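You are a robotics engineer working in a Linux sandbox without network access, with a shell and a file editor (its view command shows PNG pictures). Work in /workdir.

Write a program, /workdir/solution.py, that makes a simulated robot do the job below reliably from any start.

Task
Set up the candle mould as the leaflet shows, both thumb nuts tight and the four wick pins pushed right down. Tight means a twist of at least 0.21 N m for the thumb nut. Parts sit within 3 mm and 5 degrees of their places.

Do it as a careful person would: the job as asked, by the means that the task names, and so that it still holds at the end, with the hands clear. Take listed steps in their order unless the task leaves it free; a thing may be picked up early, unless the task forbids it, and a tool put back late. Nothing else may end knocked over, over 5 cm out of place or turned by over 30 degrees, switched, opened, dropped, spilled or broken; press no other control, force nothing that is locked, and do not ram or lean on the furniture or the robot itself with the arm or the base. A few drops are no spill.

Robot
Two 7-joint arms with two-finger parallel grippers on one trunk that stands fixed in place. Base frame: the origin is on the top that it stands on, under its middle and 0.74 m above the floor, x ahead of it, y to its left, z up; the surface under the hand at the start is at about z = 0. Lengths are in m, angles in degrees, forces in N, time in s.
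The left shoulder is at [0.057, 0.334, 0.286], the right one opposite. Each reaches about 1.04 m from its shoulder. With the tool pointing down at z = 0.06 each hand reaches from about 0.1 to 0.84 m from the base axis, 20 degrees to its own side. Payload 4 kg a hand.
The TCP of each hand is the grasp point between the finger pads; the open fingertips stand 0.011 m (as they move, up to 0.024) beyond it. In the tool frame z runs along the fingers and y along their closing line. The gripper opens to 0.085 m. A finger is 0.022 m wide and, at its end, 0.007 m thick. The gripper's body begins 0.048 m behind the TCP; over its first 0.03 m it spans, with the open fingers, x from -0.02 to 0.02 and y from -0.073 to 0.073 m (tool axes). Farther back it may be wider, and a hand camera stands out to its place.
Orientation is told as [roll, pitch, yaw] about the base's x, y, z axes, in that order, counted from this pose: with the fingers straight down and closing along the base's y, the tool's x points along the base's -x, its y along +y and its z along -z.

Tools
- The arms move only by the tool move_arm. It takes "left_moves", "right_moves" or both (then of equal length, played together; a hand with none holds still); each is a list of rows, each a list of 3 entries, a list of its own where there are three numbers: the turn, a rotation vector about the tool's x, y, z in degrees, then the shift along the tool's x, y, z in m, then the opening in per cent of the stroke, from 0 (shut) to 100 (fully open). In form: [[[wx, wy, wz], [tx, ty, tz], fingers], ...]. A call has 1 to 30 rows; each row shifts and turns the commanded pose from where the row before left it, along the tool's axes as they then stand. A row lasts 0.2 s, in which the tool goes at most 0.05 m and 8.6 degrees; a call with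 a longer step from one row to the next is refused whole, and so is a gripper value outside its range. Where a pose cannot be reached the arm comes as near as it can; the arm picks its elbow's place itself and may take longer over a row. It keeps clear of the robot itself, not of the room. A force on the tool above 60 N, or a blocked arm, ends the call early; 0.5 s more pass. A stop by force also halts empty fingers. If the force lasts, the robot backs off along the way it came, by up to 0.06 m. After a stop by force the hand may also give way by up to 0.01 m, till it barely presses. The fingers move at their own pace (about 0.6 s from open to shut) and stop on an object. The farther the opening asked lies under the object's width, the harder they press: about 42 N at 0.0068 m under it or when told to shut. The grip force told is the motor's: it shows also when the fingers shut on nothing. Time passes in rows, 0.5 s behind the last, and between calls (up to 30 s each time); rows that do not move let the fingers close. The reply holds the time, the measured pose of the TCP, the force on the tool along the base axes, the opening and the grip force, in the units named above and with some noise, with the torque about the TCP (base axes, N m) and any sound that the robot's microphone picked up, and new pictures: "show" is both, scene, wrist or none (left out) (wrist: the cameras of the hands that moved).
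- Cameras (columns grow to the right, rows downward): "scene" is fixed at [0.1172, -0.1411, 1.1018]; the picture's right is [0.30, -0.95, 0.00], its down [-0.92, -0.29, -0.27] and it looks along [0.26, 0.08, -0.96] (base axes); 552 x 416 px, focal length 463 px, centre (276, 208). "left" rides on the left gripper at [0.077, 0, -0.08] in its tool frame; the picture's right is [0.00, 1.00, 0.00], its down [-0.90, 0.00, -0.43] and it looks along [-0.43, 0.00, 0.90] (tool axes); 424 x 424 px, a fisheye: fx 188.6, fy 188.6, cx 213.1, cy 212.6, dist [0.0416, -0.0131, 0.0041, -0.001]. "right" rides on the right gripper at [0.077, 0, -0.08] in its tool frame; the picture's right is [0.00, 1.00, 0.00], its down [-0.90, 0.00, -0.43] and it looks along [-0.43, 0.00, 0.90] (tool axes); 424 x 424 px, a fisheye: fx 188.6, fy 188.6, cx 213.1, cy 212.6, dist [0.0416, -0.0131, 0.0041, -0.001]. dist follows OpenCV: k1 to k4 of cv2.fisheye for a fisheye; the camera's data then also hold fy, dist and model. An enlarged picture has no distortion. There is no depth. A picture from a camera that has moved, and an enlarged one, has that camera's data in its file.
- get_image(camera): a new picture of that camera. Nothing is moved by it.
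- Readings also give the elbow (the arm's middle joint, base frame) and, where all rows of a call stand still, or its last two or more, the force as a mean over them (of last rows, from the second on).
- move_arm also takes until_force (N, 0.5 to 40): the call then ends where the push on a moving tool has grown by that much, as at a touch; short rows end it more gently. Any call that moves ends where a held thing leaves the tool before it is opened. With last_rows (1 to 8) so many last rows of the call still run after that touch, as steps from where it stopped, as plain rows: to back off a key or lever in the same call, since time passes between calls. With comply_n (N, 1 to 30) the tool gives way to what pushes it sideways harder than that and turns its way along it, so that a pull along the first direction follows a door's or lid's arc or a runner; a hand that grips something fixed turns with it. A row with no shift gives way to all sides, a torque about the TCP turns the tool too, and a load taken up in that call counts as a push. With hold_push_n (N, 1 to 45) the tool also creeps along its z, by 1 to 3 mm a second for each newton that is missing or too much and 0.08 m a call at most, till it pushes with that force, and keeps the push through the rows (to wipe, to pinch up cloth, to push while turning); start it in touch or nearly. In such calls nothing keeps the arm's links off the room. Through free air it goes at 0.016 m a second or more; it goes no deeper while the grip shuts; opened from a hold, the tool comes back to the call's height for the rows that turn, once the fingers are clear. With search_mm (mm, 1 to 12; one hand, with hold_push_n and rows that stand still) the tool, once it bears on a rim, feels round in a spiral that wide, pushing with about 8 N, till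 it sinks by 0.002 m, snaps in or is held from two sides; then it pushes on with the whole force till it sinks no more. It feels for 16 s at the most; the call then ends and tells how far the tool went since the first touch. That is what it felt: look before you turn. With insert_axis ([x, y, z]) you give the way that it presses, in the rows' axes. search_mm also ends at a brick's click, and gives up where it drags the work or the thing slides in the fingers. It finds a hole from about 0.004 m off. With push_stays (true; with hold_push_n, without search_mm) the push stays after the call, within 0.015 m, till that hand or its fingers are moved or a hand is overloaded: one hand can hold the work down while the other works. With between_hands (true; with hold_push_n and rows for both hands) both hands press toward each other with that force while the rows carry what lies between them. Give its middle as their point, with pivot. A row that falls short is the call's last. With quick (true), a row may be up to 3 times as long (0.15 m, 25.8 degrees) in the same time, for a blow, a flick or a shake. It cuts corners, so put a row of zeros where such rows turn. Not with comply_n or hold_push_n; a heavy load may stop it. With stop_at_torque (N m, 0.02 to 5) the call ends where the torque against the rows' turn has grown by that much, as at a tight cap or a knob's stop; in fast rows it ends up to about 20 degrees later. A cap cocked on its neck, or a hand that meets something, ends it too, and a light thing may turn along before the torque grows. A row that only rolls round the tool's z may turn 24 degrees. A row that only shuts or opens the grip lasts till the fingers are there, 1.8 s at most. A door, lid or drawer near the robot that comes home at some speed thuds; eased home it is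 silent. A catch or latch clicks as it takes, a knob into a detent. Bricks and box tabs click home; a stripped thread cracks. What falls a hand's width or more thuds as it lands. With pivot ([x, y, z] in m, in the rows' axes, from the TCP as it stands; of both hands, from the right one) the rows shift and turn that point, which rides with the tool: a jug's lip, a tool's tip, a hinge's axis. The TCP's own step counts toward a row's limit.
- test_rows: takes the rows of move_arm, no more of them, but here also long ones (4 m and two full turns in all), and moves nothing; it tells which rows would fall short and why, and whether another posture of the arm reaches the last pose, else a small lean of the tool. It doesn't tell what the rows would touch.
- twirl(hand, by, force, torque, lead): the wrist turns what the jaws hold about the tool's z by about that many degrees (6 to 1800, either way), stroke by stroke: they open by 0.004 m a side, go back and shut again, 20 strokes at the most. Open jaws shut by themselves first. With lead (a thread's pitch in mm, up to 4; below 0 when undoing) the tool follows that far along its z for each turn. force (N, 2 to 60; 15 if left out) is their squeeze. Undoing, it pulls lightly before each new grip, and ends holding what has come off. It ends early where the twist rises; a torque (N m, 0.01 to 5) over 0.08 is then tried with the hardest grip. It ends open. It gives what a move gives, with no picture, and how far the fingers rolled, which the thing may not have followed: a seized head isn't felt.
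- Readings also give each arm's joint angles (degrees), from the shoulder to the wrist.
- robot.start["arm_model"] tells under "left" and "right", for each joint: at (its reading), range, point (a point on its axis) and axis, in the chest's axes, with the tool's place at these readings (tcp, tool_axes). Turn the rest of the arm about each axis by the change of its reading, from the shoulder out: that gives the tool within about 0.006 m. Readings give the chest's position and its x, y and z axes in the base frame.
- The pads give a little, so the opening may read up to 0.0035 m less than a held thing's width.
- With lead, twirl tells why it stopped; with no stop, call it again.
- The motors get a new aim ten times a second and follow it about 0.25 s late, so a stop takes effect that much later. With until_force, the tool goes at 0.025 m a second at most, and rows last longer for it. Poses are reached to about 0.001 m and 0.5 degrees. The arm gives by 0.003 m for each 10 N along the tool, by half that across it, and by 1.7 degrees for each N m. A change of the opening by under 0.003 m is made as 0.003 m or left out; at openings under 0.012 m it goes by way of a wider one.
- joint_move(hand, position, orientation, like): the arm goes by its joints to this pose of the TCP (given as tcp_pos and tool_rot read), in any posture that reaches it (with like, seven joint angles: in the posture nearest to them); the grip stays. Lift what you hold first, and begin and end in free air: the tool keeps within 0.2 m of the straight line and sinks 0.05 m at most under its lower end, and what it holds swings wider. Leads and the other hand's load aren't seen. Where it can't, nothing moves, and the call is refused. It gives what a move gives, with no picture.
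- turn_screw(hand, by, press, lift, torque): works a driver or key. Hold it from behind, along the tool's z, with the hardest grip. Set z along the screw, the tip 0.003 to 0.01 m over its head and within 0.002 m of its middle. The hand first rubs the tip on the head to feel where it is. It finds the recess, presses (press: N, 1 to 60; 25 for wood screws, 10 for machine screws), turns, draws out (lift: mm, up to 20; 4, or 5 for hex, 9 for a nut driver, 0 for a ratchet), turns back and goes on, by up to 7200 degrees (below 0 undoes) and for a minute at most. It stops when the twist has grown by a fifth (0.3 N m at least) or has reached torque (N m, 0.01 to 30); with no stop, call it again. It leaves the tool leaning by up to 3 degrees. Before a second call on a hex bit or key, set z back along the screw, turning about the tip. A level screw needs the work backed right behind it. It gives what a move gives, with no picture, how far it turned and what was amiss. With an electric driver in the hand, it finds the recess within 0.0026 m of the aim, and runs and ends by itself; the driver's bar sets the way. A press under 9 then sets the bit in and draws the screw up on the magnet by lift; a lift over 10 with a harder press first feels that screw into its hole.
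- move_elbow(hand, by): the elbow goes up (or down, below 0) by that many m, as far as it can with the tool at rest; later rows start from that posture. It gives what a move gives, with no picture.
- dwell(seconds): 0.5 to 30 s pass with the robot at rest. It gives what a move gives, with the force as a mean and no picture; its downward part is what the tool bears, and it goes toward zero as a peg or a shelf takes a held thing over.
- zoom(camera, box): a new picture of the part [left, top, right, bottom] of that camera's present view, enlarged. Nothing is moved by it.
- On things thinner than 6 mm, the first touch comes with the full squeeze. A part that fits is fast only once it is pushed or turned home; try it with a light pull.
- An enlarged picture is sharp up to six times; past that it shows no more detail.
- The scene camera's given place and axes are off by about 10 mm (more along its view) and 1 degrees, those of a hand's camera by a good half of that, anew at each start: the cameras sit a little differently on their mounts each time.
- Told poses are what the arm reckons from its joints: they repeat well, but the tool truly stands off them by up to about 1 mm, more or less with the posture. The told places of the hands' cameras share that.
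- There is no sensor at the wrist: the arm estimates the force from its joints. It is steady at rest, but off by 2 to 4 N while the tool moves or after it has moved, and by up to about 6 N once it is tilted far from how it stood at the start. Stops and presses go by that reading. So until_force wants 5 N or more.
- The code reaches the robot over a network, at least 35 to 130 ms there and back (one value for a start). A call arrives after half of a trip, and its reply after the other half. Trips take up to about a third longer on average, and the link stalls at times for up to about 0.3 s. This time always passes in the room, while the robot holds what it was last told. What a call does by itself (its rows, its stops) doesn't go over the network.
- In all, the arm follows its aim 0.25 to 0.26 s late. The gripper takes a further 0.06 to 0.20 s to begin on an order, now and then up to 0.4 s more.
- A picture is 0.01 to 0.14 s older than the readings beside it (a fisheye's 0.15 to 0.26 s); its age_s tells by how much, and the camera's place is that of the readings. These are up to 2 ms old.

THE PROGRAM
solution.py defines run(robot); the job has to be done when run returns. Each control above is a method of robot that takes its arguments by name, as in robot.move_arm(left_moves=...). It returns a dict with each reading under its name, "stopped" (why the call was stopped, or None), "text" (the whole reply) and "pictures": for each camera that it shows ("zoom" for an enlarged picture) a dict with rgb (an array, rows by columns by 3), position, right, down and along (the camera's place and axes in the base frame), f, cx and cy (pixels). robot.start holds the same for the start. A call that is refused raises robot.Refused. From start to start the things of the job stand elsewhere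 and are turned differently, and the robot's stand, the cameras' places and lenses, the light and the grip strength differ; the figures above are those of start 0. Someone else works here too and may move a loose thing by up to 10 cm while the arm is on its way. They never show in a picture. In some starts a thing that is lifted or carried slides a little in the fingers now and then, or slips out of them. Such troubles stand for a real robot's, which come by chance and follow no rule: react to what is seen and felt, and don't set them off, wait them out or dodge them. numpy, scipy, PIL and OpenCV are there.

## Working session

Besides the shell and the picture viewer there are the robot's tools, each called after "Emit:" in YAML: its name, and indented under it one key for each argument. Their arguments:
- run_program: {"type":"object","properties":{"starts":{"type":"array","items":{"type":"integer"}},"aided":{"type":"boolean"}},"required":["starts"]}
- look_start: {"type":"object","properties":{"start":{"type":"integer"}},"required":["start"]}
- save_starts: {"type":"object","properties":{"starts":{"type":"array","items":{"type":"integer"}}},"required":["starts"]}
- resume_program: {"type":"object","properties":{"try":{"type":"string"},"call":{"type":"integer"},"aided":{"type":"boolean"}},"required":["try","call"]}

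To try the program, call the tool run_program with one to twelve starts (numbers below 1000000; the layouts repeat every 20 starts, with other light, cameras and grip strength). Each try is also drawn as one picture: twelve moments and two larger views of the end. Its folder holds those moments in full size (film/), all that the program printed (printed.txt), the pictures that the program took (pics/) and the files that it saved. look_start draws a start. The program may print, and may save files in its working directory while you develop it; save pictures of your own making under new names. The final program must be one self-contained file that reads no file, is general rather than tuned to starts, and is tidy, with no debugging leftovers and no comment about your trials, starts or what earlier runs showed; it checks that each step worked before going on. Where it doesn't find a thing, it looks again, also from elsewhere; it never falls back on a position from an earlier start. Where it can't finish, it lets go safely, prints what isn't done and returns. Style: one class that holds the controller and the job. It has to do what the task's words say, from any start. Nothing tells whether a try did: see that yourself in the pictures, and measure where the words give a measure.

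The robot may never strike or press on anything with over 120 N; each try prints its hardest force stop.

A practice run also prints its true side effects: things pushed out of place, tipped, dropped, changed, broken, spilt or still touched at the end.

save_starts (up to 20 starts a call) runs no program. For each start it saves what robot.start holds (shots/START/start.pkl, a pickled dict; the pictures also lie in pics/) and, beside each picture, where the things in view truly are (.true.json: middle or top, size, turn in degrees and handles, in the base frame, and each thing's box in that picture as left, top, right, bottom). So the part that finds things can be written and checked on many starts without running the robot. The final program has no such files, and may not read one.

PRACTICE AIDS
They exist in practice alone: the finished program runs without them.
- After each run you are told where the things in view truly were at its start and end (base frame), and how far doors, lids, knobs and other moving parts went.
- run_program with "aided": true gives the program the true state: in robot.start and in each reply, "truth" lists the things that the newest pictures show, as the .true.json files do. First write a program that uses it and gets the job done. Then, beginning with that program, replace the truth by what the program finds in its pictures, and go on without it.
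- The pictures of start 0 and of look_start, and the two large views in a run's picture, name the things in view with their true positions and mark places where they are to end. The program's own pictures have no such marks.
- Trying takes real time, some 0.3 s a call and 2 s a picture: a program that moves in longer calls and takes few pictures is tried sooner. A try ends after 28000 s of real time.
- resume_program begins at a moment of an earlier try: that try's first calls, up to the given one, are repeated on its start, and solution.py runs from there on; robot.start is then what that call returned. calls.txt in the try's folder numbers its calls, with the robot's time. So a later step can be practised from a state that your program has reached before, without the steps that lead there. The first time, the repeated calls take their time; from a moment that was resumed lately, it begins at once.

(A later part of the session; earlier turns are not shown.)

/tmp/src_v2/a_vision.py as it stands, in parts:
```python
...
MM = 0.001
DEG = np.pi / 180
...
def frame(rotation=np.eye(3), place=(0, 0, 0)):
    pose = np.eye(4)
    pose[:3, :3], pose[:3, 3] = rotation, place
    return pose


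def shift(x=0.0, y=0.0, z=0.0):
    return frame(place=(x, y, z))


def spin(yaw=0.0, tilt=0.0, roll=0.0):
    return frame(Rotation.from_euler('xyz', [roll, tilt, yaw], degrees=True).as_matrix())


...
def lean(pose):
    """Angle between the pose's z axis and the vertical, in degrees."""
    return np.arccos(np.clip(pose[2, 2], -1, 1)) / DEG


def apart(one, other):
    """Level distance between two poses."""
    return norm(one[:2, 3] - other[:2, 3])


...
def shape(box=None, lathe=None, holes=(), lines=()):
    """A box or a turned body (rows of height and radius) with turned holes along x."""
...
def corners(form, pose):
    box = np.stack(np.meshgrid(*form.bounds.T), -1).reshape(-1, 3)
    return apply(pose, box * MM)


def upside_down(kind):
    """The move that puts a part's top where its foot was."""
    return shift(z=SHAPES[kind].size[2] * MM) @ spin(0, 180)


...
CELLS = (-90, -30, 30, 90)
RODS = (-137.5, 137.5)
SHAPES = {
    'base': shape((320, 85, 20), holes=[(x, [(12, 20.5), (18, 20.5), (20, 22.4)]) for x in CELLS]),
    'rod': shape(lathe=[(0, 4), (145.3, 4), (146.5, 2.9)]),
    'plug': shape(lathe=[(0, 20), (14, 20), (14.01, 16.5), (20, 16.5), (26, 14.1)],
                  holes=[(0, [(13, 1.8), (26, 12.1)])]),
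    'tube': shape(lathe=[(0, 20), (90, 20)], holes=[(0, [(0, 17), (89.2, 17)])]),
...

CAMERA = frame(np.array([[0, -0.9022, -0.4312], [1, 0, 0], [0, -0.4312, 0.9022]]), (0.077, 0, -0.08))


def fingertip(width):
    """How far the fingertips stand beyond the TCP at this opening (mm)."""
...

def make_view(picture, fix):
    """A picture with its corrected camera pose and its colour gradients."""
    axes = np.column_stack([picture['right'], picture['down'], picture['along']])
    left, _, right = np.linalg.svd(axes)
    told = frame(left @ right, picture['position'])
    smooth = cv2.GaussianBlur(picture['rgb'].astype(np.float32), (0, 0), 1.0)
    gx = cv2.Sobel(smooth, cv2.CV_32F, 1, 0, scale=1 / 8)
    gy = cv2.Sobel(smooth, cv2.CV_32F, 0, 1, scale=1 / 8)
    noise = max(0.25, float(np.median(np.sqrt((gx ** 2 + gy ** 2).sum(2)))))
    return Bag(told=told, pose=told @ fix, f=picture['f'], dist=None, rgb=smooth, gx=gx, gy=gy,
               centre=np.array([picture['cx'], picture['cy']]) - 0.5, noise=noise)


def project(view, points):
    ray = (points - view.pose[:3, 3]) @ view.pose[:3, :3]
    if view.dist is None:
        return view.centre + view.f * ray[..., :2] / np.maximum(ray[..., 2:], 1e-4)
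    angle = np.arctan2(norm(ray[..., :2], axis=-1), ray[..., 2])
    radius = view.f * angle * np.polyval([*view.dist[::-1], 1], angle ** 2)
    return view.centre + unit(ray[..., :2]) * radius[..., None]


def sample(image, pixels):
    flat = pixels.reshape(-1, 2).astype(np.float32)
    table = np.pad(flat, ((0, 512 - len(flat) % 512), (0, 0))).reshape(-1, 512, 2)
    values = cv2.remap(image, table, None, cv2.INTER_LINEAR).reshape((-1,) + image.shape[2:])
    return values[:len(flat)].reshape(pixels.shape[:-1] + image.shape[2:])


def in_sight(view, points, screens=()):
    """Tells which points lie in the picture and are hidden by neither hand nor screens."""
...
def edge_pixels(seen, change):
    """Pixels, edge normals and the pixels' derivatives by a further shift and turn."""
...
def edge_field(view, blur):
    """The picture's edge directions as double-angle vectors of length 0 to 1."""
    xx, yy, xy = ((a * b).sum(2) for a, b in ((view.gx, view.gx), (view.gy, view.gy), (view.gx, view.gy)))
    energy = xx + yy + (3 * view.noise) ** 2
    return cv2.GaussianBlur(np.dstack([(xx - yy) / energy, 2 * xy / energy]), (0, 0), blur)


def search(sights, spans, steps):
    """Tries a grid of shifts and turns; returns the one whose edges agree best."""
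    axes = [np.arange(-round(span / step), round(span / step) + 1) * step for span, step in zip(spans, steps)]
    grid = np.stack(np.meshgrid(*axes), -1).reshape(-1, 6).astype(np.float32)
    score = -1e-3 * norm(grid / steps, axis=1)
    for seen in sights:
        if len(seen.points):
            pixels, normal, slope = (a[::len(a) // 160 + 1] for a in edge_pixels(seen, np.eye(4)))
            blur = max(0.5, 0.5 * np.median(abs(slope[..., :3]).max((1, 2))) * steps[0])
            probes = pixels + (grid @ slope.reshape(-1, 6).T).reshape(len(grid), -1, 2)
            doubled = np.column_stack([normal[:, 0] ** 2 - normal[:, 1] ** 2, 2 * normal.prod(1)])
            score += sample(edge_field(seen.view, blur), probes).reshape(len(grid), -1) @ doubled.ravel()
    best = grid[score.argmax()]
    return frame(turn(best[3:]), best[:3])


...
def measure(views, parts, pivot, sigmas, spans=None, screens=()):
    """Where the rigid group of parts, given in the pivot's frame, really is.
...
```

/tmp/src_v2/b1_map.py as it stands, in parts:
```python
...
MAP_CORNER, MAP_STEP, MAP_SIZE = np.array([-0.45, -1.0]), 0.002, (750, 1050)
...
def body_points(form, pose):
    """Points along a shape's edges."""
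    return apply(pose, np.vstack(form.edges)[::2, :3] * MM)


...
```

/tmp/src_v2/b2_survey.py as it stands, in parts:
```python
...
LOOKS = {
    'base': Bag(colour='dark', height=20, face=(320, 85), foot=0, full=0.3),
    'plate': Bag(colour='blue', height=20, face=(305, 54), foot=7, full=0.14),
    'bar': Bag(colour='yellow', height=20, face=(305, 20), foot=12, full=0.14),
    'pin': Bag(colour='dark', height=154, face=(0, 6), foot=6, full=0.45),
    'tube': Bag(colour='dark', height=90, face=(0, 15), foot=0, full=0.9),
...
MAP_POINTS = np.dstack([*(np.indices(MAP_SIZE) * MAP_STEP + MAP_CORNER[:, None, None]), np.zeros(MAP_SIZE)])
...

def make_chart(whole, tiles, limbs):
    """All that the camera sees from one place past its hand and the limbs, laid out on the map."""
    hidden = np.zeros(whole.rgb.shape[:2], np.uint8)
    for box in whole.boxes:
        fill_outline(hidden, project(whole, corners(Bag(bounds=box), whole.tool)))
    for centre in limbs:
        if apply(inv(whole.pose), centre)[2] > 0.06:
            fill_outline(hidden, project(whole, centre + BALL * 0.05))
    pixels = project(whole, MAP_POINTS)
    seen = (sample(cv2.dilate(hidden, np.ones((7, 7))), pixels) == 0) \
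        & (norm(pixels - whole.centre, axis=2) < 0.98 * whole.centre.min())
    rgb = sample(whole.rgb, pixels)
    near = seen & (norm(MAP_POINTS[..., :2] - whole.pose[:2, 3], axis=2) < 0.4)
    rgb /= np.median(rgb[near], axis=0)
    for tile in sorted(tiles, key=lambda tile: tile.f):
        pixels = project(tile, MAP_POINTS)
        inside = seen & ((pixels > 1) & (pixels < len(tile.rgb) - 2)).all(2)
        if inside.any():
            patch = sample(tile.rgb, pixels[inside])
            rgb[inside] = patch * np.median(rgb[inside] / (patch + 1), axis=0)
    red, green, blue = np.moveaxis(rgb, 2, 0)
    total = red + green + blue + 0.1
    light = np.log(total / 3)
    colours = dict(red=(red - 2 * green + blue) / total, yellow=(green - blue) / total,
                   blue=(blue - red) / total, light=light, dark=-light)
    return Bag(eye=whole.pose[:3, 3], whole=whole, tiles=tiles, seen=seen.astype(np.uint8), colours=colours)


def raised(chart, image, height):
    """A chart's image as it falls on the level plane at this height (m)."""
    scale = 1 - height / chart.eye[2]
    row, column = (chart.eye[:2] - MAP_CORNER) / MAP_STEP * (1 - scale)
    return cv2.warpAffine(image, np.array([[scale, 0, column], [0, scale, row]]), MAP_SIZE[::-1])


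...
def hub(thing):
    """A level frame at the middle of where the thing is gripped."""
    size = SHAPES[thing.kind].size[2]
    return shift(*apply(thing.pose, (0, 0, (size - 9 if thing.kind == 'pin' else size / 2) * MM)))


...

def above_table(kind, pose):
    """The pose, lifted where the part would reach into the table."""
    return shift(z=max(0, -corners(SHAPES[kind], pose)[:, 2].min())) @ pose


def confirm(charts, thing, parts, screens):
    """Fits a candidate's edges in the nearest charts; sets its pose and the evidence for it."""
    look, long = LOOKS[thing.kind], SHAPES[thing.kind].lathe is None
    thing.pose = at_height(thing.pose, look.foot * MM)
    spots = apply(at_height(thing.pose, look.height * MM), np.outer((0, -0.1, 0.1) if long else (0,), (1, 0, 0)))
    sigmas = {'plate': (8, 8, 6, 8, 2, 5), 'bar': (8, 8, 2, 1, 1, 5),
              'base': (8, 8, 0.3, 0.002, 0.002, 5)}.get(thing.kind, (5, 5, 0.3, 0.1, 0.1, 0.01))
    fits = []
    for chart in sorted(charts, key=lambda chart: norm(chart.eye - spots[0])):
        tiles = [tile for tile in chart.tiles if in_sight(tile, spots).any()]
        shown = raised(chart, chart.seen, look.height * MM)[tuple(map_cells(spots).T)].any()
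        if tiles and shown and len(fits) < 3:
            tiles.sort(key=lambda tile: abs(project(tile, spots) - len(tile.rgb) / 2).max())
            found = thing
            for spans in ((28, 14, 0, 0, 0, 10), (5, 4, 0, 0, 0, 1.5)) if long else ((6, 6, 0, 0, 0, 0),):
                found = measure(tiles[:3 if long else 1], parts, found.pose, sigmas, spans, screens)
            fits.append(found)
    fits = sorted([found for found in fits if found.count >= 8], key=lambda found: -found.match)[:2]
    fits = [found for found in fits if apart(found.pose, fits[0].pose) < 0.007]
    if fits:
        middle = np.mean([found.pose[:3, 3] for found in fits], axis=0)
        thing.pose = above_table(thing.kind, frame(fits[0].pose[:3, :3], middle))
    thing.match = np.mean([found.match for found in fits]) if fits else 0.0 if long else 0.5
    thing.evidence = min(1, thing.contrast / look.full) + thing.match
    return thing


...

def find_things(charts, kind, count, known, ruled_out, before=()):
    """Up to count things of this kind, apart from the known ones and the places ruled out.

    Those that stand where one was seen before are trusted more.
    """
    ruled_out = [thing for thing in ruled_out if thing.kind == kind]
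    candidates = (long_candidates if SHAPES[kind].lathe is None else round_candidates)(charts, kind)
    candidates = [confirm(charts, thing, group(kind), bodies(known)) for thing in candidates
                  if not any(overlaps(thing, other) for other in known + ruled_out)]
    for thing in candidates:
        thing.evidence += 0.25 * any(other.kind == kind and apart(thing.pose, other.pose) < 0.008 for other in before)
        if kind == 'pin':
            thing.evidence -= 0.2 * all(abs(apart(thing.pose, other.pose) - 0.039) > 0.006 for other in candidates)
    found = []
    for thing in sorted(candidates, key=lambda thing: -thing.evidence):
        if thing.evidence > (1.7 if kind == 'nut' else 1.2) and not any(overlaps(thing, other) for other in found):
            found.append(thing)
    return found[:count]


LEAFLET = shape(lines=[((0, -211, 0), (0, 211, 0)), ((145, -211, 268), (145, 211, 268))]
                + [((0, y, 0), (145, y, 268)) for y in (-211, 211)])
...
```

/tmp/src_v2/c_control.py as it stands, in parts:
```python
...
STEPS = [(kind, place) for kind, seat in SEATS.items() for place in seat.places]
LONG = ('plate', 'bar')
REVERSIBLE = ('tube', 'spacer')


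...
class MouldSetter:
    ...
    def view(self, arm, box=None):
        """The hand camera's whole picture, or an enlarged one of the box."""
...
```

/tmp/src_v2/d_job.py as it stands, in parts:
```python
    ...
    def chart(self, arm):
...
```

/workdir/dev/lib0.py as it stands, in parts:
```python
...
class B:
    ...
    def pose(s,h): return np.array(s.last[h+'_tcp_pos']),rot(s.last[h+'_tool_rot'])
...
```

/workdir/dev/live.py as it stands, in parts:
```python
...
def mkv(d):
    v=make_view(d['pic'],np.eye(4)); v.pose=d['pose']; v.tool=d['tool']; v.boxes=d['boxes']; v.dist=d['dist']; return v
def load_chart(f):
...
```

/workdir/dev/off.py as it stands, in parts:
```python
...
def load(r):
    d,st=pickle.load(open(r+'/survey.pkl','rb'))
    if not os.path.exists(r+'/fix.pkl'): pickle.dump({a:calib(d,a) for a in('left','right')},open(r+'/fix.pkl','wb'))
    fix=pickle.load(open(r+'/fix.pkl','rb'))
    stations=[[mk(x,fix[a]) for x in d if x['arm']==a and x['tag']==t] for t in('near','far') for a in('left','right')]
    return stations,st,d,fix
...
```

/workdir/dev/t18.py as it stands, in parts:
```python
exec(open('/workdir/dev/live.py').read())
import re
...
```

View /workdir/v/a.png

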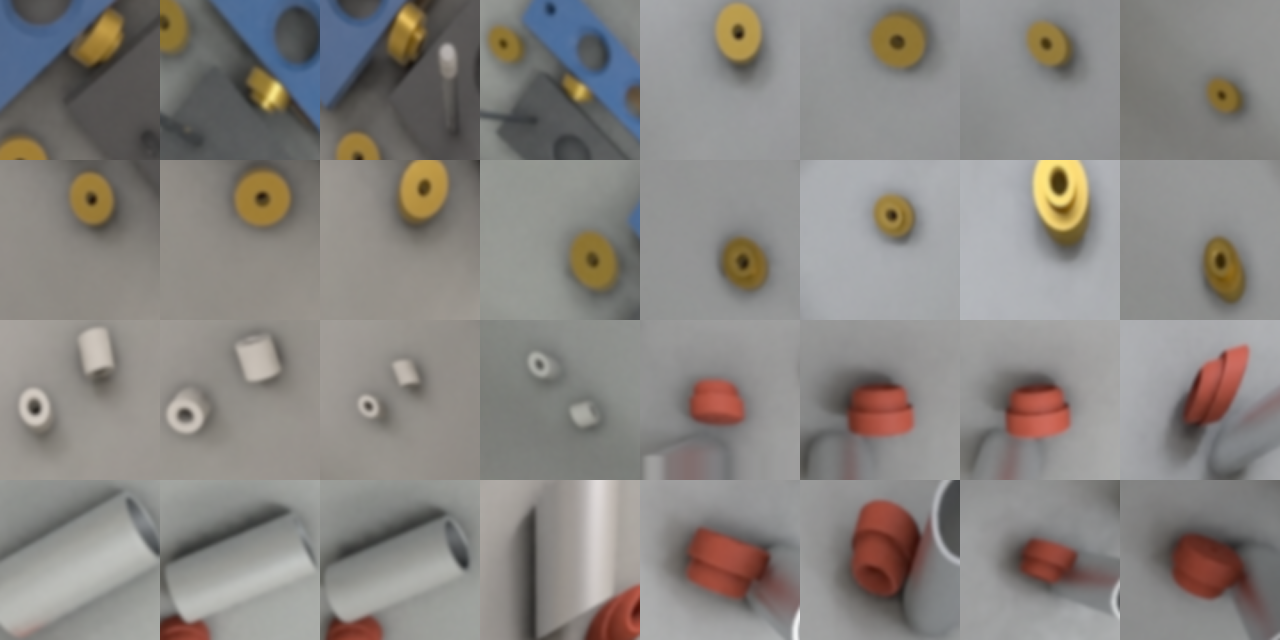

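```bash
cd /workdir && python - <<'E'
import re
def sub(f,a,b,n=1):
    s=open(f).read(); assert s.count(a)>=1,(f,a); assert n!=1 or s.count(a)==1,(f,a,s.count(a)); open(f,'w').write(s.replace(a,b))
A='src/a_vision.py'
sub(A,'''def apart(one, other):''','''def heading(pose):
    """Turn of the pose's x axis about the vertical, in degrees."""
    return np.arctan2(pose[1, 0], pose[0, 0]) / DEG


def apart(one, other):''')
sub(A,'''CAMERA = frame(np.array([[0, -0.9022, -0.4312], [1, 0, 0], [0, -0.4312, 0.9022]]), (0.077, 0, -0.08))


''','')
s=open(A).read(); i=s.index('def make_view('); j=s.index('def project(')
open(A,'w').write(s[:i]+'''def camera_pose(picture):
    left, _, right = np.linalg.svd(np.column_stack([picture['right'], picture['down'], picture['along']]))
    return frame(left @ right, picture['position'])


def make_view(picture, pose):
    """A picture, taken from this pose, with its colour gradients and their noise."""
    smooth = cv2.GaussianBlur(picture['rgb'].astype(np.float32), (0, 0), 1.0)
    gx, gy = (cv2.Sobel(smooth, cv2.CV_32F, *order, scale=16) for order in ((1, 0), (0, 1)))
    noise = max(32.0, float(np.median(np.sqrt((gx ** 2 + gy ** 2).sum(2)))))
    return Bag(pose=pose, f=picture['f'], centre=np.array([picture['cx'], picture['cy']]) - 0.5, dist=None,
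               rgb=np.uint8(smooth), gx=np.int16(gx), gy=np.int16(gy), noise=noise)


'''+s[j:])
sub(A,'''    xx, yy, xy = ((a * b).sum(2) for a, b in ((view.gx, view.gx), (view.gy, view.gy), (view.gx, view.gy)))''',
'''    gx, gy = np.float32(view.gx), np.float32(view.gy)
    xx, yy, xy = (np.einsum('ijk,ijk->ij', a, b) for a, b in ((gx, gx), (gy, gy), (gx, gy)))''')
sub(A,'''            pixels, normal, slope = (a[::len(a) // 160 + 1] for a in edge_pixels(seen, np.eye(4)))''',
'''            pixels, normal, slope = (np.float32(a[::len(a) // 160 + 1]) for a in edge_pixels(seen, np.eye(4)))''')
B='src/b2_survey.py'
sub(B,'''    pixels = project(whole, MAP_POINTS)
    seen =''','''    pixels = map_pixels(whole)
    seen =''')
sub(B,'''    rgb = sample(whole.rgb, pixels)
    near = seen & (norm(MAP_POINTS[..., :2] - whole.pose[:2, 3], axis=2) < 0.4)
    rgb /= np.median(rgb[near], axis=0)''','''    rgb = sample(np.float32(whole.rgb), pixels)
    rgb /= np.median(rgb[seen & around(whole.pose, 0.4)], axis=0)''')
sub(B,'''        pixels = project(tile, MAP_POINTS)''','''        pixels = map_pixels(tile)''')
sub(B,'''            patch = sample(tile.rgb, pixels[inside])''','''            patch = sample(np.float32(tile.rgb), pixels[inside])''')
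sub(B,'''def make_chart(''','''def map_pixels(view):
    """Where each cell of the map lies in the picture."""
    return cv2.resize(np.float32(project(view, MAP_POINTS[2::5, 2::5])), MAP_SIZE[::-1])


def around(pose, radius):
    """The cells of the map within radius (m) of the pose."""
    return np.hypot(MAP_POINTS[..., 0] - pose[0, 3], MAP_POINTS[..., 1] - pose[1, 3]) < radius


def make_chart(''')
sub(B,'''def above_table(kind, pose):
    """The pose, lifted where the part would reach into the table."""
    return shift(z=max(0, -corners(SHAPES[kind], pose)[:, 2].min())) @ pose
''','''def underside(kind, pose):
    """Height of the part's lowest point."""
    return body_points(SHAPES[kind], pose)[:, 2].min()
''')
sub(B,'''        middle = np.mean([found.pose[:3, 3] for found in fits], axis=0)
        thing.pose = above_table(thing.kind, frame(fits[0].pose[:3, :3], middle))''','''        pose = frame(fits[0].pose[:3, :3], np.mean([found.pose[:3, 3] for found in fits], axis=0))
        thing.pose = shift(z=max(0, -underside(thing.kind, pose))) @ pose''')
sub(B,'''        thing.evidence += 0.25 * any(other.kind == kind and apart(thing.pose, other.pose) < 0.008 for other in before)
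        if kind == 'pin':
            thing.evidence -= 0.2 * all(abs(apart(thing.pose, other.pose) - 0.039) > 0.006 for other in candidates)''',
'''        thing.familiar = any(other.kind == kind and apart(thing.pose, other.pose) < 0.008 for other in before)
        thing.examined = False
        if thing.familiar:
            thing.evidence += 0.25
        elif kind == 'pin' and not in_rack(thing, candidates):
            thing.evidence -= 0.5''')
sub(B,'''def find_things(''','''def in_rack(pin, pins):
    """Tells whether another pin stands beside this one at the rack's pitch."""
    return any(abs(apart(pin.pose, other.pose) - 0.039) < 0.006 for other in pins)


def find_things(''')
sub(B,'''LEAFLET = shape(''','''def lying_poses(kind, step):
    """The ways in which a turned part can lie on the table, at turns of step degrees."""
    poses = [spin(yaw, slope) for slope in {'plug': (90, 111), 'pin': (87.8,)}.get(kind, (90,))
             for yaw in range(0, 180 if kind in REVERSIBLE else 360, step)]
    return [shift(z=-underside(kind, pose)) @ pose for pose in poses]


def identify(views, kind, place, screens):
    """The part that the views show near this place, however it rests there, or None."""
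    rests = [shift(z=LOOKS[kind].foot * MM)] + [upside_down(kind)] * (kind in ('plug', 'nut'))
    span, best = 26 if kind == 'tube' else 14, None
    for rest in rests + lying_poses(kind, 15):
        pivot = hub(Bag(kind=kind, pose=rest))
        parts, yaw = [(SHAPES[kind], inv(pivot) @ rest)], 8 * (20 < lean(rest) < 160)
        found = Bag(pose=shift(*place[:2], pivot[2, 3]))
        for spans in ((span, span, 0, 0, 0, yaw), None):
            found = measure(views, parts, found.pose, (9, 9, 0.3, 0.1, 0.1, yaw + 0.01), spans, screens)
        score = found.count * (1.7 - 1 / max(found.match, 0.1))
        if found.match > 0.6 and found.count > 25 and (best is None or score > best.score):
            best = Bag(kind=kind, pose=found.pose @ parts[0][1], score=score, examined=True)
    return best


def blob_places(charts, kind, blobs):
    """For each blob of a part's size, the place in it that most looks like a fallen part of this kind."""
    seen = np.array([raised(chart, chart.seen, 0.012) for chart in charts])
    colour = sum(raised(chart, chart.colours[LOOKS[kind].colour], 0.012) * mask for chart, mask in zip(charts, seen))
    colour = cv2.blur(np.float32(colour / np.maximum(seen.sum(0), 1)), (7, 7))
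    count, labels, sizes, _ = cv2.connectedComponentsWithStats(np.uint8(blobs))
    masks = (labels == k for k in range(1, count) if 40 < sizes[k, cv2.CC_STAT_AREA] < 3000)
    return [MAP_POINTS[mask].mean(0) if kind == 'tube' else MAP_POINTS[mask][colour[mask].argmax()] for mask in masks]


LEAFLET = shape(''')
sub(A,'''RODS = (-137.5, 137.5)
''','''RODS = (-137.5, 137.5)
LONG = ('plate', 'bar')
REVERSIBLE = ('tube', 'spacer')
''')
sub('src/c_control.py','''LONG = ('plate', 'bar')
REVERSIBLE = ('tube', 'spacer')
''','')
sub('dev/live.py',"v=make_view(d['pic'],np.eye(4)); v.pose=d['pose'];","v=make_view(d['pic'],d['pose']);")
E
cat > dev/t19.py <<'E'
# identify on chart tiles of the dropped parts
exec(open('/workdir/dev/live.py').read())
CASES={106:[('nut',.333,-.025,'lying'),('nut',.333,-.085,'up'),('spacer',.223,-.19,'lying'),('spacer',.215,-.226,'up'),('tube',.522,.436,'lying'),('tube',.319,.357,'lying'),('plug',.6,.463,'up'),('plug',.274,.341,'up')],
110:[('nut',.243,-.262,'up'),('nut',.102,-.168,'inv'),('plug',.513,.298,'111'),('plug',.187,.294,'87'),('plug',.433,.352,'up'),('spacer',.185,-.084,'up'),('tube',.565,.315,'up')]}
def tiles(r,p):
    if r not in CC: CC[r]=[[mkv(d) for d in pickle.load(open(f,'rb'))[0]] for f in sorted(glob.glob(f'runs/016_start{r}/chart*'))[-7:]]
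    out=[]
    for vs in sorted(CC[r],key=lambda vs:norm(vs[0].pose[:3,3]-p)):
        ts=[t for t in vs[1:] if in_sight(t,p+np.array([[.02,0,0],[-.02,0,0],[0,.02,0],[0,-.02,0]])).all()]
        if ts: out.append(min(ts,key=lambda t:abs(project(t,p)-212).max()))
    return out
CC={}
if __name__=='__main__':
  for r in CASES:
    for k,x,y,w in CASES[r]:
        if len(sys.argv)>1 and k not in sys.argv[1:]: continue
        p=np.array([x,y,.01]); o=f'{r} {k} {w}:'; t=time.time()
        for v in tiles(r,p)[:3]:
            b=identify([v],k,p,()); o+=f" | d{norm(v.pose[:3,3]-p)*1000:.0f} "+(f"{hub(b)[:2,3]*1000} lean {lean(b.pose):.0f} yaw {np.degrees(np.arctan2(b.pose[1,2],b.pose[0,2]))*(20<lean(b.pose)<160):.0f} s{b.score:.0f}" if b else 'None')
        print(o,f'{time.time()-t:.0f}s',flush=True)
E
python dev/t19.py
```

```text
106 nut lying: | d507 None | d519 None | d521 None 5s
106 nut up: | d506 None | d528 None | d528 None 3s
106 spacer lying: | d516 None | d537 None | d551 None 2s
106 spacer up: | d514 None | d551 None | d563 None 2s
106 tube lying: | d526 [523.  435.8] lean 90 yaw 163 s46 | d623 [521.  434.8] lean 90 yaw 163 s36 | d645 [520.6 435.6] lean 90 yaw 163 s35 3s
106 tube lying: | d505 [329.6 351.2] lean 90 yaw 72 s16 | d538 [319.2 355.7] lean 90 yaw 72 s15 | d547 [318.8 355. ] lean 90 yaw 72 s6 3s
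106 plug up: | d557 [595.5 462.3] lean 180 yaw 0 s9 | d668 None | d699 None 7s
106 plug up: | d512 None | d524 None | d542 None 8s
110 nut up: | d511 None | d541 [ 232.4 -252.5] lean 0 yaw 0 s15 | d551 None 5s
110 nut inv: | d514 None | d518 None | d577 [  97.6 -157.8] lean 180 yaw 0 s15 4s
110 plug 111: | d520 [513.1 299.2] lean 111 yaw -137 s4 | d571 None | d601 None 8s
110 plug 87: | d509 None | d525 None | d550 None 9s
110 plug up: | d495 None | d573 [431.1 344.6] lean 180 yaw 0 s16 | d580 None 8s
110 spacer up: | d496 None | d505 None | d529 None 2s
110 tube up: | d535 None | d598 [567.7 316.9] lean 0 yaw -0 s7 | d634 [568.6 316.4] lean 0 yaw -0 s7 3s
```

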